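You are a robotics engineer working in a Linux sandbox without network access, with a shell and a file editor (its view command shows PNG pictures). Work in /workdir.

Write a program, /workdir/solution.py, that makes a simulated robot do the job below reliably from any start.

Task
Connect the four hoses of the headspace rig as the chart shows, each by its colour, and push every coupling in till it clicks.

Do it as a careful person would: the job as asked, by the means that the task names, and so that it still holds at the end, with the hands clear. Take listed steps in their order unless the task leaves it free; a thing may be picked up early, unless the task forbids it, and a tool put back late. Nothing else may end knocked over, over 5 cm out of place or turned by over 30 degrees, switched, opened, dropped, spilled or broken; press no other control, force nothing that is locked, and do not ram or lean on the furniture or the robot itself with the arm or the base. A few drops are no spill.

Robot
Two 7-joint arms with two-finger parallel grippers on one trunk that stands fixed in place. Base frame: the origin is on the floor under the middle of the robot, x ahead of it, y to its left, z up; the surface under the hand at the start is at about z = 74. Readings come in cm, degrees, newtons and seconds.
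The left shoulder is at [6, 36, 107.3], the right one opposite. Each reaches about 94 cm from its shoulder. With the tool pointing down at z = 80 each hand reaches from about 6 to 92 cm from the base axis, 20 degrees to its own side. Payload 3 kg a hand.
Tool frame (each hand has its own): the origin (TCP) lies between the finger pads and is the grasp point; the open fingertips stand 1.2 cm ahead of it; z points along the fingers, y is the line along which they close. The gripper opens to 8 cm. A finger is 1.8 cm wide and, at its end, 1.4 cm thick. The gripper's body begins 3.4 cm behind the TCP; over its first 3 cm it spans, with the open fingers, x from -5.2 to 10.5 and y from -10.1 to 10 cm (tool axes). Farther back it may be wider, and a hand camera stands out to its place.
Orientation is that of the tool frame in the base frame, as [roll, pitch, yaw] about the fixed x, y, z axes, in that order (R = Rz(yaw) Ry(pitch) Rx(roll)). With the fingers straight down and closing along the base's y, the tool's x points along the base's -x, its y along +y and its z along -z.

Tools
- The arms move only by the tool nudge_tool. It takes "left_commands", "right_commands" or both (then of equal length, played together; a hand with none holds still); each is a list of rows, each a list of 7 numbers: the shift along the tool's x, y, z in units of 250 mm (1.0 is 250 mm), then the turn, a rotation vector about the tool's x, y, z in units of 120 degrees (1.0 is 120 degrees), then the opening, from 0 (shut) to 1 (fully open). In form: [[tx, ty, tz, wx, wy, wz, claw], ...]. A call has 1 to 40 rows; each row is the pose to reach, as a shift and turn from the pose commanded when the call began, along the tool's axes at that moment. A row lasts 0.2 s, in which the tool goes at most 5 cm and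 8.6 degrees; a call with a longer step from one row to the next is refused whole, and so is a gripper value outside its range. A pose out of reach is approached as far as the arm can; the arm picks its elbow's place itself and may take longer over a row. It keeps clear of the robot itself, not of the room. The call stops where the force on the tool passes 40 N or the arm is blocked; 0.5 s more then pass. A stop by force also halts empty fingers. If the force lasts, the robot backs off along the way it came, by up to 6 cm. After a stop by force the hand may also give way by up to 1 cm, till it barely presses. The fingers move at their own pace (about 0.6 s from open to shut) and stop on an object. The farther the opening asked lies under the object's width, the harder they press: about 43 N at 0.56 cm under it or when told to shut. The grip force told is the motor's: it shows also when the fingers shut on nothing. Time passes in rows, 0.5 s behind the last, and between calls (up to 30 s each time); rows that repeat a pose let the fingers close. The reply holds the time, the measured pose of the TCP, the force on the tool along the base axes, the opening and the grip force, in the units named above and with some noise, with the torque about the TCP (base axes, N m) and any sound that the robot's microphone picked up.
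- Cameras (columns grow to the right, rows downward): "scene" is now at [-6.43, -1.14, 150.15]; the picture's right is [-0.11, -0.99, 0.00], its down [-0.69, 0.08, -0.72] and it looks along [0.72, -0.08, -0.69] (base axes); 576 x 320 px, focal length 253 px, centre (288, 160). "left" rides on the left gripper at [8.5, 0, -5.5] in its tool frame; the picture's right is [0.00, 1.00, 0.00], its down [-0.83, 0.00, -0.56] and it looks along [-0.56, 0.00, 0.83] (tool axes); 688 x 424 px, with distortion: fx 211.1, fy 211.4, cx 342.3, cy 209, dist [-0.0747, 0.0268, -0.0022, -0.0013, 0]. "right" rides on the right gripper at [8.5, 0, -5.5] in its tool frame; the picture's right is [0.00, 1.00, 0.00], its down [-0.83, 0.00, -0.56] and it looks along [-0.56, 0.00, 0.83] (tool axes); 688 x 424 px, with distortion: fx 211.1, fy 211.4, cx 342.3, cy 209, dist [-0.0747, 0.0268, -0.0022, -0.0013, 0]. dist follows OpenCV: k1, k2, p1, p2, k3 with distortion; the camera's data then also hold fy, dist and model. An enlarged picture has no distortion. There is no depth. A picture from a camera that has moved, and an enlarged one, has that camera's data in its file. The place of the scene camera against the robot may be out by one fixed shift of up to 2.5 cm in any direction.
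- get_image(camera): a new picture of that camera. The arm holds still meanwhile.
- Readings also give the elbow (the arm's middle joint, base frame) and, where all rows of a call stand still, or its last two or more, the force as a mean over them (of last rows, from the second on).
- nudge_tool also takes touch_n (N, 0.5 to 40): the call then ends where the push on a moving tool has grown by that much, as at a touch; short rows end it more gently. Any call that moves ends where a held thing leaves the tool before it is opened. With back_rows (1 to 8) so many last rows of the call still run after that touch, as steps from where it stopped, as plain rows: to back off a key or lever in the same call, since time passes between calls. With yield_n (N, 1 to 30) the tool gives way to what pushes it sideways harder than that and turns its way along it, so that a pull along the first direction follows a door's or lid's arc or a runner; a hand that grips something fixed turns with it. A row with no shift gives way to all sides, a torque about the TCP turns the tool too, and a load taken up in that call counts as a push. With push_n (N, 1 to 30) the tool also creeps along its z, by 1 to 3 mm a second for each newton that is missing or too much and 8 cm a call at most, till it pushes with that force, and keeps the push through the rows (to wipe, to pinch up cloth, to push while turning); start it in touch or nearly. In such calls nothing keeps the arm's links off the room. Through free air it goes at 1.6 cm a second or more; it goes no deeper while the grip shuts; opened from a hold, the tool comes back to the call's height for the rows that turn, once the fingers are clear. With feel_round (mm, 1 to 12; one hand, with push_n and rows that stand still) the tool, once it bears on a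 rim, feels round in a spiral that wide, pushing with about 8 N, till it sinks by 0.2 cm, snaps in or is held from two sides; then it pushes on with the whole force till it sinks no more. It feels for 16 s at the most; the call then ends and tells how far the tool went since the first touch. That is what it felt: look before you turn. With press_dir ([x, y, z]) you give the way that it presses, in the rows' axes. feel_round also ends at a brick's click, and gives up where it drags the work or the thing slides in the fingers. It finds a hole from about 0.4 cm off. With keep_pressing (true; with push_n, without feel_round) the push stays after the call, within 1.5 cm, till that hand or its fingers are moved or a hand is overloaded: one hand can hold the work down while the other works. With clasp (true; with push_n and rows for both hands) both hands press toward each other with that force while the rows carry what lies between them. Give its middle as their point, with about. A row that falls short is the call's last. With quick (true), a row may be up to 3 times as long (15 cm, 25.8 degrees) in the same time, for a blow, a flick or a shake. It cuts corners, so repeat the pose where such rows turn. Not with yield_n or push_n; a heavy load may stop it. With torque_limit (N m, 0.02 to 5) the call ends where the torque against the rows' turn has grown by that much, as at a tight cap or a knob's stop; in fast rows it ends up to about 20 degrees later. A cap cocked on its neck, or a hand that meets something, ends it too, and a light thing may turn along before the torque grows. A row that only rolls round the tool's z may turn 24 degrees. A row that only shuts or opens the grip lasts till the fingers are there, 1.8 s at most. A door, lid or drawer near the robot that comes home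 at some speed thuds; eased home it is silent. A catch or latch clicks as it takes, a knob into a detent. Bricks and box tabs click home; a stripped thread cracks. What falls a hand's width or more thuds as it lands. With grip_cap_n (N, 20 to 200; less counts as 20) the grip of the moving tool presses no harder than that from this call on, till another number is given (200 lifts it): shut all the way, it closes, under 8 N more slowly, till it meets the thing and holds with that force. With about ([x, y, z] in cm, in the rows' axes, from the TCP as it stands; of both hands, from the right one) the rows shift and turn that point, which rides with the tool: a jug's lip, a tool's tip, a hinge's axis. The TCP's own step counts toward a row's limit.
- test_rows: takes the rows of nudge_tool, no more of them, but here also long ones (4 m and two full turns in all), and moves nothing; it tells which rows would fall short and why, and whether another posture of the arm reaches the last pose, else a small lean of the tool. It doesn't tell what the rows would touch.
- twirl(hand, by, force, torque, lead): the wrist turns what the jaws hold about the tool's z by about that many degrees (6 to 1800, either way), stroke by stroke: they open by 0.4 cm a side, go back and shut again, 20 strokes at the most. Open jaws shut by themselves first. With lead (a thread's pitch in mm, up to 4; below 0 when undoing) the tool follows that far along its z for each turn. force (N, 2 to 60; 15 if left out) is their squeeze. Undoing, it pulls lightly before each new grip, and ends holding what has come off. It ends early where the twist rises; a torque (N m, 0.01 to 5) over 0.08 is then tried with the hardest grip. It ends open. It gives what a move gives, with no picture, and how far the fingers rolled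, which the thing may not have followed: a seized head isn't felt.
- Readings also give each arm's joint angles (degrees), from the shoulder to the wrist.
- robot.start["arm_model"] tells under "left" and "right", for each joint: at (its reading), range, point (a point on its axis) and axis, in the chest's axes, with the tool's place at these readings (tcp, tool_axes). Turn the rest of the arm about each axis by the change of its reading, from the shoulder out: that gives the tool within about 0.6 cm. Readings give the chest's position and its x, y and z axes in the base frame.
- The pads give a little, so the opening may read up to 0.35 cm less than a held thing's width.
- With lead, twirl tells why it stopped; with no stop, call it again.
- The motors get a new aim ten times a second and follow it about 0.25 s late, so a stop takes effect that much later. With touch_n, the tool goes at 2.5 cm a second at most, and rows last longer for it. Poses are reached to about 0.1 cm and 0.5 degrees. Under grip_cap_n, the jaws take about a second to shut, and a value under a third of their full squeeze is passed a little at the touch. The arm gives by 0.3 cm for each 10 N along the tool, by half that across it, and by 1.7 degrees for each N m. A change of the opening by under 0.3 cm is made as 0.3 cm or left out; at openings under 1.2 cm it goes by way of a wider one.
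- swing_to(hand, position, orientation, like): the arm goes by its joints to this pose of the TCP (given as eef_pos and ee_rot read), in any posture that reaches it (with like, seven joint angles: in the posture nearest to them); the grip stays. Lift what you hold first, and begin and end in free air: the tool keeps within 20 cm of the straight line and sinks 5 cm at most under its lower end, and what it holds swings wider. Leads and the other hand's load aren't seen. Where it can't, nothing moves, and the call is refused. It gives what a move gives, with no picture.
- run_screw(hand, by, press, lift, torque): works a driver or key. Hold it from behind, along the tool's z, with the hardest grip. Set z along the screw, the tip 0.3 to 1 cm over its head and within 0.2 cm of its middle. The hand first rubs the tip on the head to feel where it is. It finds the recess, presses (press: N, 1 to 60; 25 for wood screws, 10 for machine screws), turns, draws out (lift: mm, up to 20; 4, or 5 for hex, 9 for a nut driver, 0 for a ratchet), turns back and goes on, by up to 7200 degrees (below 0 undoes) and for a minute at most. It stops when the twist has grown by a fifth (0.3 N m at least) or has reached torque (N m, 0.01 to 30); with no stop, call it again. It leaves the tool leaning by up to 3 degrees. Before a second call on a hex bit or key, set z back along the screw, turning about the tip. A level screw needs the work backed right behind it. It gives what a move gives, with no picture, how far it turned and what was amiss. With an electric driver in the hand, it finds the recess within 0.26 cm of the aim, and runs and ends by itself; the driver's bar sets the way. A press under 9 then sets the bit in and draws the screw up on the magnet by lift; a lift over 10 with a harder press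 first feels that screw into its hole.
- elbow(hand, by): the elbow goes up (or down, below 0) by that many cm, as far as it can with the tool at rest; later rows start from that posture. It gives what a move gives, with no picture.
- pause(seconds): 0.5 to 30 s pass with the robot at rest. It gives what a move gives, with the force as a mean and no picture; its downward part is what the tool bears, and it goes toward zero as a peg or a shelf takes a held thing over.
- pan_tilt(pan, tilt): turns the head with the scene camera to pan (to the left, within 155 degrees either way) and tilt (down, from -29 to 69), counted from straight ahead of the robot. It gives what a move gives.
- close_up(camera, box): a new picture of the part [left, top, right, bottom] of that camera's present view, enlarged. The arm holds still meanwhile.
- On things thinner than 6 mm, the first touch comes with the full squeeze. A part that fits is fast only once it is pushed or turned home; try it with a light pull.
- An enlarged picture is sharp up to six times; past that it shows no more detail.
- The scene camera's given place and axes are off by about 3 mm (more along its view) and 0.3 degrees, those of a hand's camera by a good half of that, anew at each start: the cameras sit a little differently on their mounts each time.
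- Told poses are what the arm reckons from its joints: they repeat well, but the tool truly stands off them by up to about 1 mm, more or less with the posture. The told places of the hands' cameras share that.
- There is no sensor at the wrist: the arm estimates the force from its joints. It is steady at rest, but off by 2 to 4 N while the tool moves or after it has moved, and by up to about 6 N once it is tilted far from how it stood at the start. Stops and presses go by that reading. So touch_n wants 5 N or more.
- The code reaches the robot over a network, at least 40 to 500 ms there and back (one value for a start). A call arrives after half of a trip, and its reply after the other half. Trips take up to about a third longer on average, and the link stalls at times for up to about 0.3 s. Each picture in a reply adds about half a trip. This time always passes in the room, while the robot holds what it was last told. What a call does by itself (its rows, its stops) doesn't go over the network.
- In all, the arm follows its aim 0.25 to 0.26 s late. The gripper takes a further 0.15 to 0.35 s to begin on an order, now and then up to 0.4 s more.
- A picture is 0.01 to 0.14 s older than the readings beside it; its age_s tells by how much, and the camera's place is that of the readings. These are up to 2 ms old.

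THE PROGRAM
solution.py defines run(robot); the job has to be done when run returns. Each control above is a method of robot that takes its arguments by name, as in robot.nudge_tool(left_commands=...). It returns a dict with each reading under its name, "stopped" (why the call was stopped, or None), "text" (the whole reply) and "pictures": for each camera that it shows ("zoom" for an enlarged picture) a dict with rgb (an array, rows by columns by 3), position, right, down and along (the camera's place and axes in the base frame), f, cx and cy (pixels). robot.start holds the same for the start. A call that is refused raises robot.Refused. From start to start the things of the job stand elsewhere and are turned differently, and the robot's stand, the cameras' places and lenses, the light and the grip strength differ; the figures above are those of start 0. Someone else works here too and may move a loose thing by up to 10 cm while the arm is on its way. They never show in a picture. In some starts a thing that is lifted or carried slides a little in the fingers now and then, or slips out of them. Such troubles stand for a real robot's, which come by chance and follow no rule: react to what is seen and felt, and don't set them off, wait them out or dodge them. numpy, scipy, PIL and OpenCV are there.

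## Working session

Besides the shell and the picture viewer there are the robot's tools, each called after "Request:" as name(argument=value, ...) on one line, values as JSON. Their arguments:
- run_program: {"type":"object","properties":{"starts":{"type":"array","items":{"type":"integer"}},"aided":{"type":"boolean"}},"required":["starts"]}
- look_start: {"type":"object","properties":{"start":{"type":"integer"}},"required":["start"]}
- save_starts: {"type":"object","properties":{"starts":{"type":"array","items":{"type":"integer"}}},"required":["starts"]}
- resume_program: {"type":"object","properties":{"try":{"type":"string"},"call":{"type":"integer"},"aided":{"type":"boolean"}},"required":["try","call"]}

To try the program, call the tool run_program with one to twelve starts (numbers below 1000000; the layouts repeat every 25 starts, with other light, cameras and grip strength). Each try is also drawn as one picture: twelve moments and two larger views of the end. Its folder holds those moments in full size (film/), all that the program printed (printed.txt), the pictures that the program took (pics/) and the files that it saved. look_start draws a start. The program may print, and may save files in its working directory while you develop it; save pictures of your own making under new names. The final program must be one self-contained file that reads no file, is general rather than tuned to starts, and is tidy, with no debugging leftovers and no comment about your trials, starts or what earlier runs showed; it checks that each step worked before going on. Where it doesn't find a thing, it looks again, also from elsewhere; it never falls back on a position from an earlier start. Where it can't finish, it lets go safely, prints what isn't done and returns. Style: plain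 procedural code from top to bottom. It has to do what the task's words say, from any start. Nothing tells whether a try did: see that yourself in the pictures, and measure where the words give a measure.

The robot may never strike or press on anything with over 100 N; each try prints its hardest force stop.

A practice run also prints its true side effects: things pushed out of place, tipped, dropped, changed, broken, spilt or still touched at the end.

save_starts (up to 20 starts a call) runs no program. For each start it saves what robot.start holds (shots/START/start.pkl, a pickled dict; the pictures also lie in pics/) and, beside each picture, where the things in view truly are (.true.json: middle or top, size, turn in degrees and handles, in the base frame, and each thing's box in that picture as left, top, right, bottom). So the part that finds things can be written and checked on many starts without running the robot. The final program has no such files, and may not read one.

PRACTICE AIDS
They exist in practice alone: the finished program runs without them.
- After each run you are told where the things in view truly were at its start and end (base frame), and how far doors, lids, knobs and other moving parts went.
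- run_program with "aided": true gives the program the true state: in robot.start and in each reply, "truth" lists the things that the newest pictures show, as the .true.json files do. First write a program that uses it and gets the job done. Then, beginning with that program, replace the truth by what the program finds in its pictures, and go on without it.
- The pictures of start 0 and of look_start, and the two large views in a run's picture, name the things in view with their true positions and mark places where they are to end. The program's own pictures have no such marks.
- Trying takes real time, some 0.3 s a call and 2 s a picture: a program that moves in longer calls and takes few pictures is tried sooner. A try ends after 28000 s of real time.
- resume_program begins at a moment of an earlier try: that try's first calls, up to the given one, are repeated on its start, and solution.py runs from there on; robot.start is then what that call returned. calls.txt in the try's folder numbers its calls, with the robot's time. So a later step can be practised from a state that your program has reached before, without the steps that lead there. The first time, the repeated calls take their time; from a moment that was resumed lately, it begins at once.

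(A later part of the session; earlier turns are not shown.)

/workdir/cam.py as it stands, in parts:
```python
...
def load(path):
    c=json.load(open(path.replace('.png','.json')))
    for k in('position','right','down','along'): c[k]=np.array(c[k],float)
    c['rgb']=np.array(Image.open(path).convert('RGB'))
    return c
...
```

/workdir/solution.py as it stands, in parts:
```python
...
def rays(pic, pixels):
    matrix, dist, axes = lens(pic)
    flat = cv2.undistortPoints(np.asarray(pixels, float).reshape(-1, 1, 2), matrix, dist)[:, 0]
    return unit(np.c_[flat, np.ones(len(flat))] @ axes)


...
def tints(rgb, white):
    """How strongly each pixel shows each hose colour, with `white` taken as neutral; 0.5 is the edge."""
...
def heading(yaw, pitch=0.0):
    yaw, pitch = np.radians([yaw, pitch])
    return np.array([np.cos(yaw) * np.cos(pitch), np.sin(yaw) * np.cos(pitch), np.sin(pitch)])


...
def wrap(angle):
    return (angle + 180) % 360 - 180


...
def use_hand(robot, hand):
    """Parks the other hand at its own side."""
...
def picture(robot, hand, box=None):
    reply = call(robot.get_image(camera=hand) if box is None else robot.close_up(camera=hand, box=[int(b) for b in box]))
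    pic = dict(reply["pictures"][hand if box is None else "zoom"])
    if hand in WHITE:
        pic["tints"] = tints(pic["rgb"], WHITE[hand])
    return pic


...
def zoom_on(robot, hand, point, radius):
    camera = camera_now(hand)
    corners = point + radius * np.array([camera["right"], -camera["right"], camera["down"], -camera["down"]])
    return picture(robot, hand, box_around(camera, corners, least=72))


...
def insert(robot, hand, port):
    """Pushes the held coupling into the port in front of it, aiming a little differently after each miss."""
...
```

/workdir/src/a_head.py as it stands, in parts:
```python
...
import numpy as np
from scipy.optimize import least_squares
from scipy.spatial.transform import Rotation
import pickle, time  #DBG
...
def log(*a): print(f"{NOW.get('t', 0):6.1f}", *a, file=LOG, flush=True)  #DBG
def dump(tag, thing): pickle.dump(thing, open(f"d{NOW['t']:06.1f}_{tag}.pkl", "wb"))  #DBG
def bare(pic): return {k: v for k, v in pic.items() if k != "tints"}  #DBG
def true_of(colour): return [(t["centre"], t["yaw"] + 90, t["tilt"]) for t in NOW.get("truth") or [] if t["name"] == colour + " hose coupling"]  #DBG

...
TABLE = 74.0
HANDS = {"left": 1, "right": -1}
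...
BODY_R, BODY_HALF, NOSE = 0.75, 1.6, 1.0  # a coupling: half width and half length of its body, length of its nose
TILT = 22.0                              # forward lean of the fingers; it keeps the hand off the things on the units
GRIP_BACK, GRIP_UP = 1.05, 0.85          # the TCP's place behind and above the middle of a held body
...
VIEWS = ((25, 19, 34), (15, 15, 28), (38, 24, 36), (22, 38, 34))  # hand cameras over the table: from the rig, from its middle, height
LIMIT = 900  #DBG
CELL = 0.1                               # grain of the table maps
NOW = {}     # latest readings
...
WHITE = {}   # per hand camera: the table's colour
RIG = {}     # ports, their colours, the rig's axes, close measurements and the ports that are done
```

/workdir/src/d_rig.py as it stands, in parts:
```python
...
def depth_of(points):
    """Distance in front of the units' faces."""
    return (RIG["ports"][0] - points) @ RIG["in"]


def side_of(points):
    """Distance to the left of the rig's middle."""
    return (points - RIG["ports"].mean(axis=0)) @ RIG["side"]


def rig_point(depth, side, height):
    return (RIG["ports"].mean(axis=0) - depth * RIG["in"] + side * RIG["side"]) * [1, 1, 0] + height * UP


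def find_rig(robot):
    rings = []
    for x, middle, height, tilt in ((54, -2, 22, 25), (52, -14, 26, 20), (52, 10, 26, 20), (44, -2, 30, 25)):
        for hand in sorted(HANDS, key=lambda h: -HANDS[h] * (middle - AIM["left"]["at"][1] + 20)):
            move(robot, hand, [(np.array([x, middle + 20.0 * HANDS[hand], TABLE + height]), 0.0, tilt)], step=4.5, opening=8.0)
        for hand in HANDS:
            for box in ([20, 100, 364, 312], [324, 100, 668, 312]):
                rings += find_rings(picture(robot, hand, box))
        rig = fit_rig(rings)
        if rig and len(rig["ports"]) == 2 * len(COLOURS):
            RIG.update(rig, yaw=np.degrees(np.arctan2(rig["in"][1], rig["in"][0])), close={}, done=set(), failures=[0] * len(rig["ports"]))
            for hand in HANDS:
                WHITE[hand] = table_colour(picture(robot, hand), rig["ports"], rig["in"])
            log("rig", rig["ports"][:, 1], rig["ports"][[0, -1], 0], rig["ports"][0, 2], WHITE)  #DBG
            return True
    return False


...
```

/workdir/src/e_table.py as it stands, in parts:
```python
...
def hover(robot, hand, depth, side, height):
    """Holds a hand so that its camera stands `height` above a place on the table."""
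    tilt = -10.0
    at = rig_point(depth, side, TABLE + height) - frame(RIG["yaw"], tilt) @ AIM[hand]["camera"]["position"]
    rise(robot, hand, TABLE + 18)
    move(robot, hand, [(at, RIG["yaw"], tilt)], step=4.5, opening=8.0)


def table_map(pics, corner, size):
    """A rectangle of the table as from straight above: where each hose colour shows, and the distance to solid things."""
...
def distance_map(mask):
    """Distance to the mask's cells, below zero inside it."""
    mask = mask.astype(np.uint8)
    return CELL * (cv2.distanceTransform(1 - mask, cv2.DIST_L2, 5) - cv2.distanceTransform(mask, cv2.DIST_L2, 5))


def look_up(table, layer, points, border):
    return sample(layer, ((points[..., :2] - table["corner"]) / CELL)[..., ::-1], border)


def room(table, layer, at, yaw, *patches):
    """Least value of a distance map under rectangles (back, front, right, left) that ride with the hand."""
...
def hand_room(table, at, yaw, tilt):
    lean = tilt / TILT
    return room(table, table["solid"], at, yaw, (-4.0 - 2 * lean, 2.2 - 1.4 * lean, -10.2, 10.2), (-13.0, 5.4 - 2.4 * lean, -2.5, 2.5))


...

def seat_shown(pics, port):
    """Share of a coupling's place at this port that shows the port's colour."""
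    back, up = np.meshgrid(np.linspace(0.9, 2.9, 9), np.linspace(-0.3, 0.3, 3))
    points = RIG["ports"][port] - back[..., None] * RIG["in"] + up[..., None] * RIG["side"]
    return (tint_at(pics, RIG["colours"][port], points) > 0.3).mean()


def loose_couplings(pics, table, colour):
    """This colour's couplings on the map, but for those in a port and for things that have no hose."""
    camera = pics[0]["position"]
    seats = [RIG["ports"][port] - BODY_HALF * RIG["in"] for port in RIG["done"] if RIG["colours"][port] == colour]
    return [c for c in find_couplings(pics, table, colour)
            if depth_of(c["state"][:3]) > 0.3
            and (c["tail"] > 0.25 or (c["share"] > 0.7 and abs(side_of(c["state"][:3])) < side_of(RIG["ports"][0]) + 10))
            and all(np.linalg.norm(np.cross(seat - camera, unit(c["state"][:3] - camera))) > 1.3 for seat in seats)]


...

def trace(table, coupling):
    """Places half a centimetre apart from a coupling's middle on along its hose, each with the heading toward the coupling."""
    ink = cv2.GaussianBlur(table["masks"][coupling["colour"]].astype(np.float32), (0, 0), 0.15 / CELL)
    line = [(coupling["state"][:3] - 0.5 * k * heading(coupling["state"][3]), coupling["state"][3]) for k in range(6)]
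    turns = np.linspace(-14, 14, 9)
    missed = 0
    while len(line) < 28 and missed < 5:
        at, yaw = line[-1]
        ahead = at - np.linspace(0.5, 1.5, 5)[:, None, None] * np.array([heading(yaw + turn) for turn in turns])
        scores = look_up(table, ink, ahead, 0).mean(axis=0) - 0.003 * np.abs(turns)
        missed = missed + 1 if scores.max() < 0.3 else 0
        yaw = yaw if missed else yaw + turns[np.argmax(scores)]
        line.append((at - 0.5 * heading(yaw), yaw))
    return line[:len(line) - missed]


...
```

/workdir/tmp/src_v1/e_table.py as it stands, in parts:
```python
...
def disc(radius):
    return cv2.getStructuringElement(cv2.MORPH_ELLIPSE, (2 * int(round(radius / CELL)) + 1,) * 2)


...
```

View /workdir/tmp/m.png

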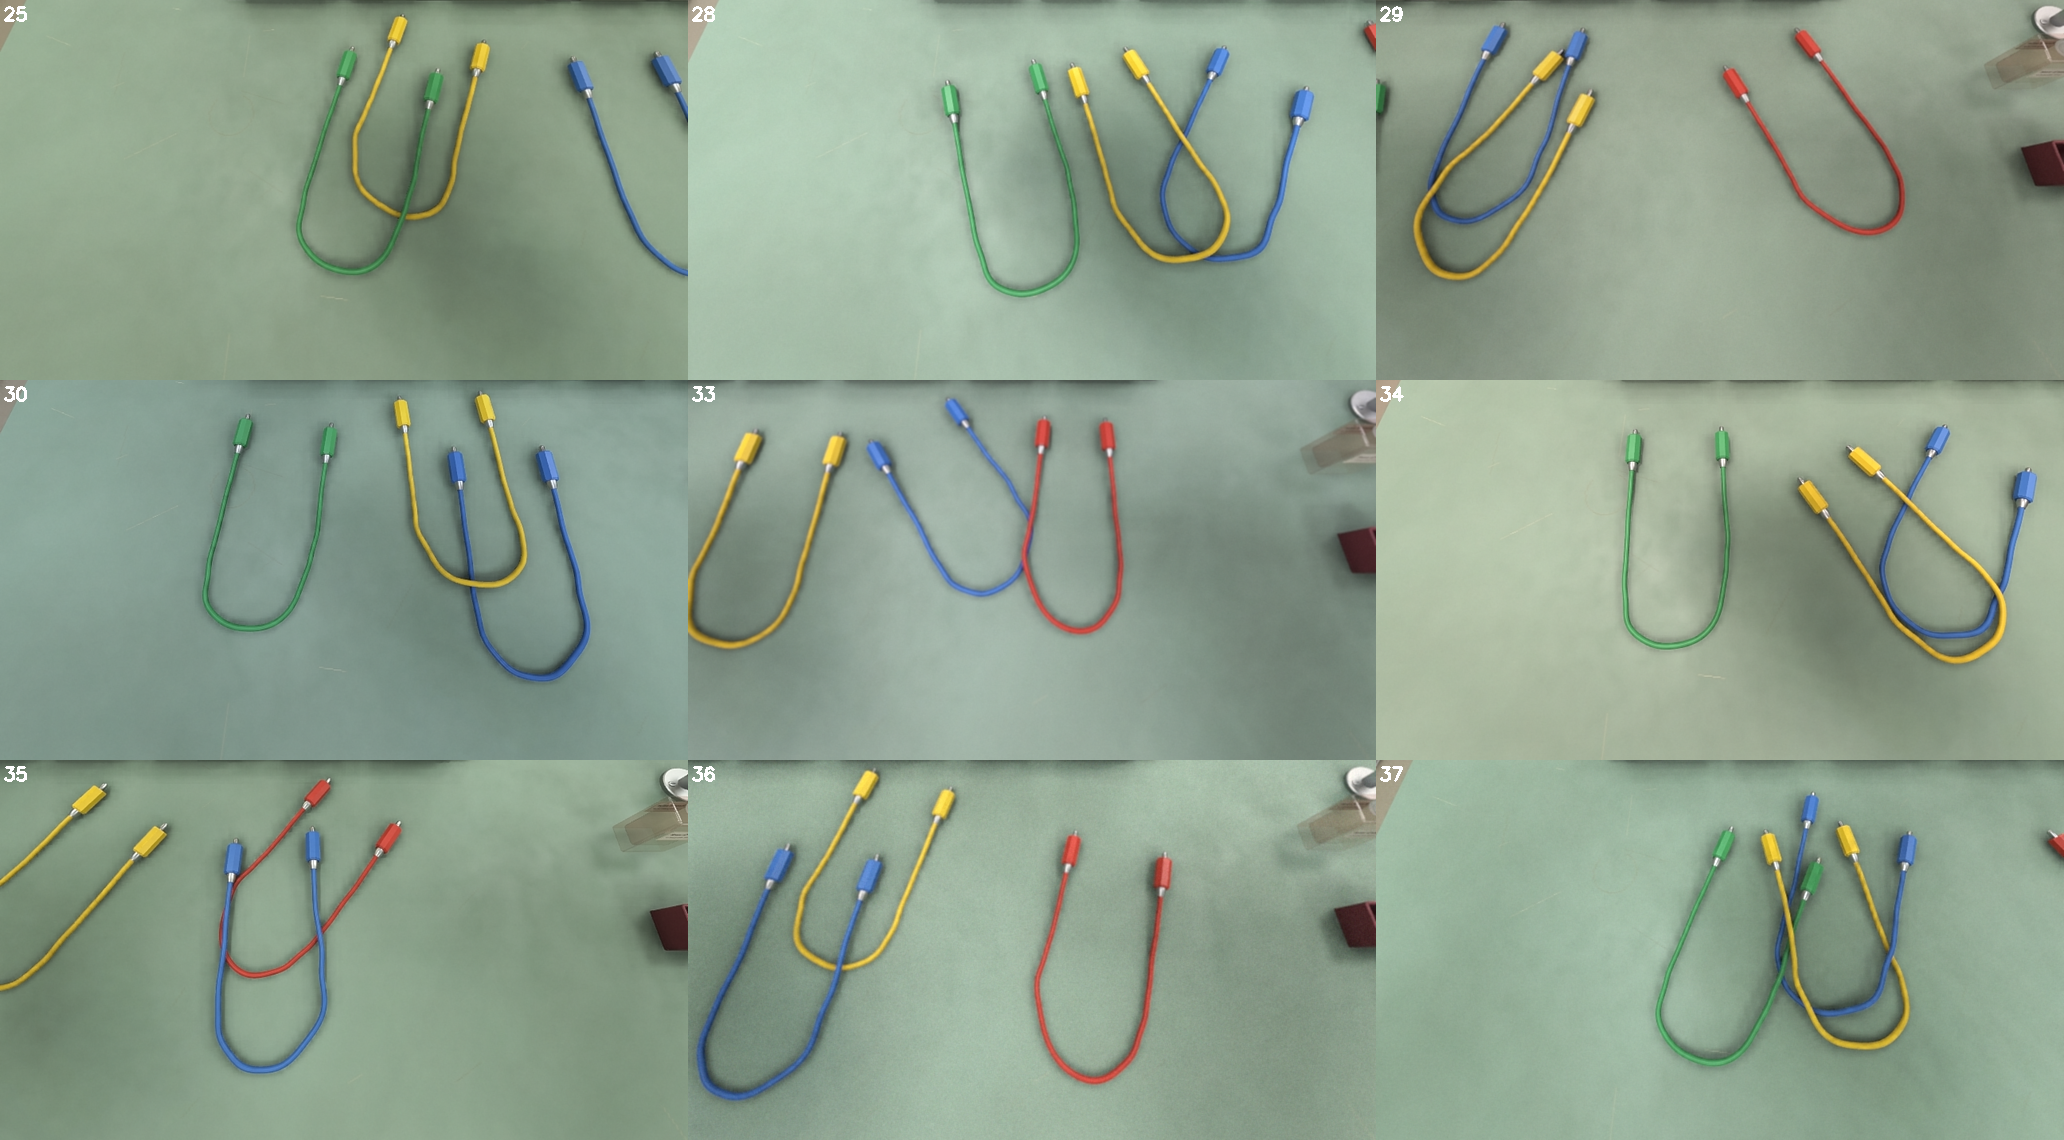

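```bash
cd /workdir && rm -rf tmp/src_v2 && cp -r src tmp/src_v2 && python3 - <<'EOF'
p='src/a_head.py'; s=open(p).read()
s=s.replace("from scipy.optimize import least_squares\n","from scipy.ndimage import gaussian_filter1d\nfrom scipy.optimize import least_squares\nfrom scipy.sparse import coo_matrix\nfrom scipy.sparse.csgraph import dijkstra\n")
s=s.replace("TILT = 22.0 ","HOSE_REACH = 42.0                        # how far a coupling's middle gets from the port that holds the hose's other end\nTILT = 22.0 ")
s=s.replace("LIMIT = 900","LIMIT = 1500")
s=s.replace("close measurements and the ports that are done","close measurements, the ports that are done and the tries so far")
open(p,'w').write(s)

p='src/d_rig.py'; s=open(p).read()
s=s.replace('done=set(), failures=[0] * len(rig["ports"]))','done=set(), tries=[[] for _ in rig["ports"]])')
open(p,'w').write(s)

p='src/e_table.py'; s=open(p).read()
s=s.replace('''def seat_shown(pics, port):''','''def anchors(colour):
    return [RIG["ports"][port] for port in RIG["done"] if RIG["colours"][port] == colour]


def seat_shown(pics, port):''')
s=s.replace('''seats = [RIG["ports"][port] - BODY_HALF * RIG["in"] for port in RIG["done"] if RIG["colours"][port] == colour]''','''seats = [port - BODY_HALF * RIG["in"] for port in anchors(colour)]''')
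a=s.index('def trace(')
s=s[:a]+'''def trace(table, colour, start):
    """Places half a centimetre apart along a hose, from `start` to the end that is farthest along it; other hoses may cover parts."""
    own = table["masks"][colour].astype(np.uint8)
    passable = cv2.dilate(table["coloured"], disc(0.8)) & cv2.dilate(own, disc(2.5))
    toll = np.where(own, 3 - 2 * cv2.GaussianBlur(own.astype(np.float32), (0, 0), 0.3 / CELL), np.where(table["coloured"], 5, 10))
    cells = np.argwhere(passable[1:-1, 1:-1]) + 1
    if not own[tuple(cells.T)].any():
        return np.array([start])
    number = np.full(own.shape, -1)
    number[tuple(cells.T)] = np.arange(len(cells))
    links = np.concatenate([np.c_[np.arange(len(cells)), number[tuple((cells + step).T)], np.hypot(*step) * (toll[tuple(cells.T)] + toll[tuple((cells + step).T)])]
                            for step in ((0, 1), (1, 0), (1, 1), (1, -1))])
    links = links[links[:, 1] >= 0]
    graph = coo_matrix((links[:, 2], links[:, :2].T.astype(int)), shape=(len(cells),) * 2)
    spots = table["grid"][tuple(cells.T)]
    far, previous = dijkstra(graph, directed=False, indices=np.argmin(np.linalg.norm(spots - start, axis=1)), return_predecessors=True)
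    path = [np.argmax(np.where(np.isfinite(far) & (own[tuple(cells.T)] > 0), far, -1))]
    while previous[path[-1]] >= 0:
        path.append(previous[path[-1]])
    spots = gaussian_filter1d(spots[path[::-1]], 0.4 / CELL, axis=0, mode="nearest")
    along = np.r_[0, np.cumsum(np.linalg.norm(np.diff(spots, axis=0), axis=1))]
    return np.stack([np.interp(np.arange(0, along[-1] + 0.01, 0.5), along, spots[:, k]) for k in range(3)], -1)


def hands_for(*ys):
    """The hands, first the one on whose side these places lie."""
    return sorted(HANDS, key=lambda hand: -HANDS[hand] * sum(ys))


def look_down(robot, spot, port):
    """Pictures and a map of the table round a place, from straight above."""
    hand = hands_for(spot[1], np.clip(RIG["ports"][port][1], -12, 12))[0]
    use_hand(robot, hand)
    hover(robot, hand, max(depth_of(spot) + 3, 12), side_of(spot), 29.0)
    pics = [zoom_on(robot, hand, spot, 9.0), picture(robot, hand)]
    dump("inspect_" + hand, [bare(p) for p in pics])  #DBG
    return pics, table_map(pics, spot[:2] - 28, (56, 56))


def describe_end(table, colour, line):
    """A hose's end with its line from the nose on, the places where it is covered, and what is in the fingers' way."""
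    itself = np.zeros_like(table["coloured"])
    for k, (row, column) in enumerate(np.round((line[:, :2] - table["corner"]) / CELL).astype(int).tolist()):
        cv2.circle(itself, (column, row), int((1.3 if 2 < k < 10 else 0.8) / CELL), 1, -1)
    others = np.any([mask & ~((itself > 0) & (c == colour)) for c, mask in table["masks"].items()], axis=0).astype(np.uint8)
    table["hoses"] = distance_map(cv2.morphologyEx(others, cv2.MORPH_OPEN, disc(0.1)))
    table["bodies"] = distance_map(np.any([cv2.morphologyEx(others & mask, cv2.MORPH_OPEN, disc(0.6)) for mask in table["masks"].values()], axis=0))
    covered = np.flatnonzero(look_up(table, table["hoses"], line[None], 9.0)[0] < 0.1)
    shown = (table["shown"] * np.where(table["bodies"][..., None] < 0, 0.1, np.where(table["hoses"][..., None] < 0, 0.5, 1.0))).astype(np.uint8)  #DBG
    for k, (row, column) in enumerate(np.round((line[:, :2] - table["corner"]) / CELL).astype(int).tolist()): cv2.circle(shown, (column, row), 1, (255, 0, 255) if k in covered else (255, 255, 255), -1)  #DBG
    cv2.imwrite(f"map{NOW['t']:06.1f}_i.jpg", shown[::-1, ::-1])  #DBG
    return {"colour": colour, "table": table, "line": line, "covered": covered}


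def inspect(robot, coupling, port):
    """Looks closely at a coupling. Gives it anew with its hose and the room around it, or None."""
    spot, colour = coupling["state"][:3], coupling["colour"]
    pics, table = look_down(robot, spot, port)
    near = [c["state"] for c in loose_couplings(pics, table, colour) if np.linalg.norm(c["state"][:3] - spot) < 4.5]
    if not near:
        log("inspect: none", colour, spot)  #DBG
        return None
    state = min(near, key=lambda s: np.linalg.norm(s[:3] - spot))
    body = state[:3] + np.arange(2.5, -2.6, -0.5)[:, None] * heading(state[3])
    bare_hose = table["masks"][colour] & (np.linalg.norm(table["grid"] - body[4], axis=-1) > 2.7)
    hose = trace(dict(table, masks={colour: bare_hose}), colour, body[-1] - 0.5 * heading(state[3]))
    log("inspect", colour, state, true_of(colour))  #DBG
    return dict(describe_end(table, colour, np.r_[body, hose]), state=state, seen_from=pics[0]["position"])


def hidden_end(robot, scene, port):
    """The far end of a plugged hose whose other coupling does not show, or None."""
    colour, start = RIG["colours"][port], anchors(RIG["colours"][port])[0] - 4 * RIG["in"]
    line = trace(scene["tables"][hands_for(side_of(start))[0]], colour, start)
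    table = look_down(robot, line[2 * len(line) // 3], port)[1]
    line = trace(table, colour, start)
    return describe_end(table, colour, line[::-1]) if len(line) > 30 else None


def grasp_at(end, back, twist, tilt, slack):
    """A grip `back` behind a coupling's middle, with the room that it leaves to fingers and hand."""
    table, line, index = end["table"], end["line"], 5 + 2 * back
    on_body = back < BODY_HALF
    lead = 0.4 * tilt / TILT
    ahead, behind, at = (np.array([np.interp(k, np.arange(len(line)), line[:, i]) for i in range(3)]) for k in (index - 2, index + 2, index - 2 * lead))
    along = np.degrees(np.arctan2(*(ahead - behind)[1::-1]))
    yaw = RIG["yaw"] + wrap(along + twist - RIG["yaw"])
    opening = ((2 * BODY_R if on_body else 0.7) + 1.8 * abs(np.sin(np.radians(twist)))) / abs(np.cos(np.radians(twist))) + slack
    between = room(table, table["hoses"], at, along, (-0.9, 0.9, -0.55, 0.55) if on_body else (-0.9, 0.9, -0.15, 0.15))
    at = np.r_[(at - lead * heading(yaw))[:2], TABLE + 1.3 + (BODY_R + GRIP_UP - 1.3) * tilt / TILT]
    jaws = (lead - 1.0, lead + 1.0, -opening / 2 - 1.4, opening / 2 + 1.4)
    return {"at": at, "yaw": yaw, "tilt": tilt, "opening": opening, "twist": twist, "back": back, "along": along, "hand": hand_room(table, at, yaw, tilt),
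            "fingers": room(table, table["hoses"], at, yaw, jaws), "free": between > 0 and room(table, table["bodies"], at, yaw, jaws) > -0.1}


def plug_grasps(end):
    """The grip on the rear of the body that leaves most room, if any; the jaws may be turned against it, as they set it straight."""
    options = []
    for twist, back, slack in itertools.product((0, -10, 10, -20, 20, -30, 30), GRIP_BACK + np.array([0, 0.25, -0.25]), (1.5, 0.9)):
        grasp = grasp_at(end, back, twist, TILT, slack)
        if grasp["hand"] > 0.2 and grasp["free"]:
            ease = 6 * min(grasp["fingers"], 0.4) + 6 * min(grasp["hand"], 0.6) - abs(twist) / 25 - abs(back - GRIP_BACK) + 0.4 * slack
            options.append((ease, dict(grasp, use="plug", score=10.0 if grasp["fingers"] > 0 else 6.5)))
    return [max(options, key=lambda o: o[0])[1]] if options else []


def moving_grasps(end):
    """Upright grips on the body or along the hose, either way round: near ones to lift the coupling aside, far ones to drag it."""
    backs = [b for b in np.arange(4.0, 0.5 * len(end["line"]) - 4.5) if depth_of(end["line"][int(5 + 2 * b)]) > 6]
    options = []
    for back, turn, twist in itertools.product(([-0.8, 0.0, 0.8] if "state" in end else []) + backs, (0, 180), (0, -25, 25, -50, 50)):
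        for slack in (1.5, 0.9) if back < BODY_HALF else (3.0, 1.7):
            grasp = grasp_at(end, back, turn + twist, 0.0, slack)
            if grasp["hand"] > 0.4 and grasp["free"] and abs(grasp["yaw"] - RIG["yaw"]) < 125 and (back > BODY_HALF or abs(twist) < 30):
                lifts = back <= 8 and "state" in end
                score = (4.6 - 0.15 * abs(back) if lifts else 2.8 - 0.05 * back) + 3 * min(grasp["fingers"], 0.4) - 3 * (grasp["fingers"] < 0)
                options.append(dict(grasp, use="lift" if lifts else "drag", score=score + 0.15 * slack - abs(twist) / 50 - turn / 150 * lifts))
    kept = []
    for one in sorted(options, key=lambda o: -o["score"]):
        if all(abs(one["back"] - o["back"]) > 2.2 or abs(one["yaw"] - o["yaw"]) > 60 for o in kept):
            kept.append(one)
    return kept


def free_spots(scene, hand, port):
    """Places in front of the rig for this port's coupling: clear of other hoses and near the port, the best first."""
    clear = {h: distance_map(table["coloured"] & ~table["masks"][RIG["colours"][port]]) for h, table in scene["tables"].items()}
    spots = []
    for depth, side in itertools.product(np.arange(14.0, 27, 3), np.arange(-30.0, 31, 2.5)):
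        spot = rig_point(depth, side, TABLE)
        if HANDS[hand] * spot[1] > -13:
            seen_by = hands_for(side)[0]
            free = room(scene["tables"][seen_by], clear[seen_by], spot, RIG["yaw"], (-2.5, 1.0, -2.9, 2.9))
            spots.append((2 * min(free, 1.5) - 0.1 * abs(side - side_of(RIG["ports"][port])) - 0.08 * depth, spot))
    return [spot for _, spot in sorted(spots, key=lambda s: -s[0])]
'''
open(p,'w').write(s)
EOF
cat > t7.py <<'EOF'
import sys,pickle,glob,os,time,re
os.chdir('/workdir/tmp'); sys.path.insert(0,'/workdir')
import solution as S, numpy as np, cv2
T=[]
for arg in sys.argv[1:]:
    d,t,colour=arg.split(':'); d='/workdir/runs/'+d
    f=glob.glob(f'{d}/d{int(t):04d}*inspect*')[0]; hand=f.split('_')[-1][:-4]
    st=[x for x in sorted(glob.glob(d+'/d*_state.pkl')) if x<f][-1]
    A,W,R=pickle.load(open(st,'rb')); S.RIG.update(R); S.WHITE.update(W); S.NOW['t']=0
    pics=pickle.load(open(f,'rb'))
    for p in pics: p['tints']=S.tints(p['rgb'],W[hand])
    r=S.rays(pics[0],[[344,212]])[0]; spot=pics[0]['position']+r*(74.75-pics[0]['position'][2])/r[2]
    S.look_down=lambda robot,spot,port:(pics,S.table_map(pics,spot[:2]-28,(56,56)))
    t0=time.time(); e=S.inspect(None,{'state':np.r_[spot,0,0],'colour':colour},0); t1=time.time()
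    if e is None: print(arg,'none'); continue
    g=S.plug_grasps(e)+S.moving_grasps(e)
    print(arg,e['state'],'len',len(e['line'])/2-2.5,'covered',e['covered']/2-2.5,'%.1f %.1f'%(t1-t0,time.time()-t1))
    print('   ',' '.join(f"{o['use']}({o['back']:.1f},y{o['yaw']:.0f},f{o['fingers']:.1f},{o['score']:.1f})" for o in g[:7]))
    T.append(cv2.imread('map0000.0_i.jpg')[120:480,:])
while len(T)%3: T.append(T[0]*0)
cv2.imwrite('m.png',np.vstack([np.hstack(T[i:i+3]) for i in range(0,len(T),3)]))
EOF
./build.sh; python3 t7.py 015_start32:23:blue 015_start32:85:blue 015_start32:277:yellow 015_start32:390:green 015_start32:440:green 015_start32:549:green 015_start32:629:blue 015_start32:704:blue 015_start32:756:green
```

```text
1222 solution.py
015_start32:23:blue [62.79 -9.04 74.76 -1.6  -0.54] len 14.5 covered [] 0.3 0.1
    plug(1.1,y-2,f3.6,10.0) lift(0.0,y-2,f3.4,6.0) lift(4.0,y4,f5.1,5.6) lift(7.0,y3,f6.4,5.2) drag(10.0,y-0,f6.6,4.0)
015_start32:85:blue [ 61.11  -2.7   74.76 -68.4    0.15] len 34.0 covered [] 0.2 0.3
    plug(1.3,y-38,f-0.4,6.5) lift(8.0,y-64,f0.5,4.9) drag(9.0,y117,f0.6,4.0) drag(11.0,y-68,f1.2,3.9) drag(12.0,y112,f0.5,3.8) drag(19.0,y-90,f0.5,3.5) drag(19.0,y90,f0.5,3.5)
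015_start32:277:yellow [ 64.77   4.24  74.76 -16.35  -0.74] len 15.0 covered [ 9.   9.5 10. ] 0.2 0.1
    plug(1.1,y-16,f0.5,10.0) lift(0.0,y-16,f0.4,6.0) lift(4.0,y-15,f1.9,5.6) lift(7.0,y-17,f0.7,5.2) lift(4.0,y115,f0.4,3.4) lift(7.0,y113,f-0.1,-1.5)
015_start32:390:green [54.1   6.67 74.76 69.35  0.12] len 46.0 covered [30.5 31.  31.5 32.  32.5 38.5 39. ] 0.2 0.4
    plug(1.1,y69,f3.9,10.0) lift(0.0,y69,f3.8,6.0) lift(4.0,y67,f4.7,5.6) lift(7.0,y69,f5.8,5.2) lift(0.0,y-111,f3.8,4.8) lift(4.0,y-113,f4.7,4.4) lift(7.0,y-111,f5.8,4.0)
015_start32:440:green [70.75 -5.15 74.75 11.93 -0.09] len 42.5 covered [5.  7.5 8.  8.5 9. ] 0.2 0.4
    drag(11.0,y-64,f0.7,3.7) drag(11.0,y116,f0.7,3.7) drag(14.0,y53,f0.6,2.6) drag(34.0,y57,f0.2,1.9) drag(15.0,y-78,f-0.3,-1.4) drag(17.0,y92,f-0.3,-1.5) drag(25.0,y-110,f-0.2,-1.5)
015_start32:549:green [69.5  -5.81 74.75 24.84  0.04] len 40.0 covered [7.5 8. ] 0.2 0.3
    plug(1.3,y-5,f-0.4,6.5) drag(10.0,y-75,f0.8,4.0) drag(10.0,y105,f0.8,4.0) drag(13.0,y-75,f3.8,3.8) drag(13.0,y105,f3.8,3.8) drag(16.0,y-76,f2.9,3.7) drag(16.0,y104,f2.9,3.7)
015_start32:629:blue [73.84  7.52 74.75  6.92  0.25] len 47.5 covered [14.5] 0.2 0.4
    lift(4.0,y6,f5.5,5.6) lift(7.0,y12,f3.3,5.2) drag(10.0,y11,f1.6,4.0) drag(20.0,y-77,f0.8,3.5) drag(20.0,y103,f0.8,3.5) drag(23.0,y-92,f2.4,3.3) drag(23.0,y88,f2.4,3.3)
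015_start32:704:blue [  63.28    7.02   74.76 -165.2     0.45] len 34.5 covered [8.5] 0.2 0.2
    plug(0.8,y-135,f-0.3,6.5) lift(5.0,y-36,f0.6,5.5) lift(0.8,y15,f0.4,4.7) drag(15.0,y-123,f0.5,3.5) drag(15.0,y57,f0.5,3.5) drag(18.0,y51,f0.8,3.4) drag(11.0,y-39,f0.5,2.9)
015_start32:756:green none
```

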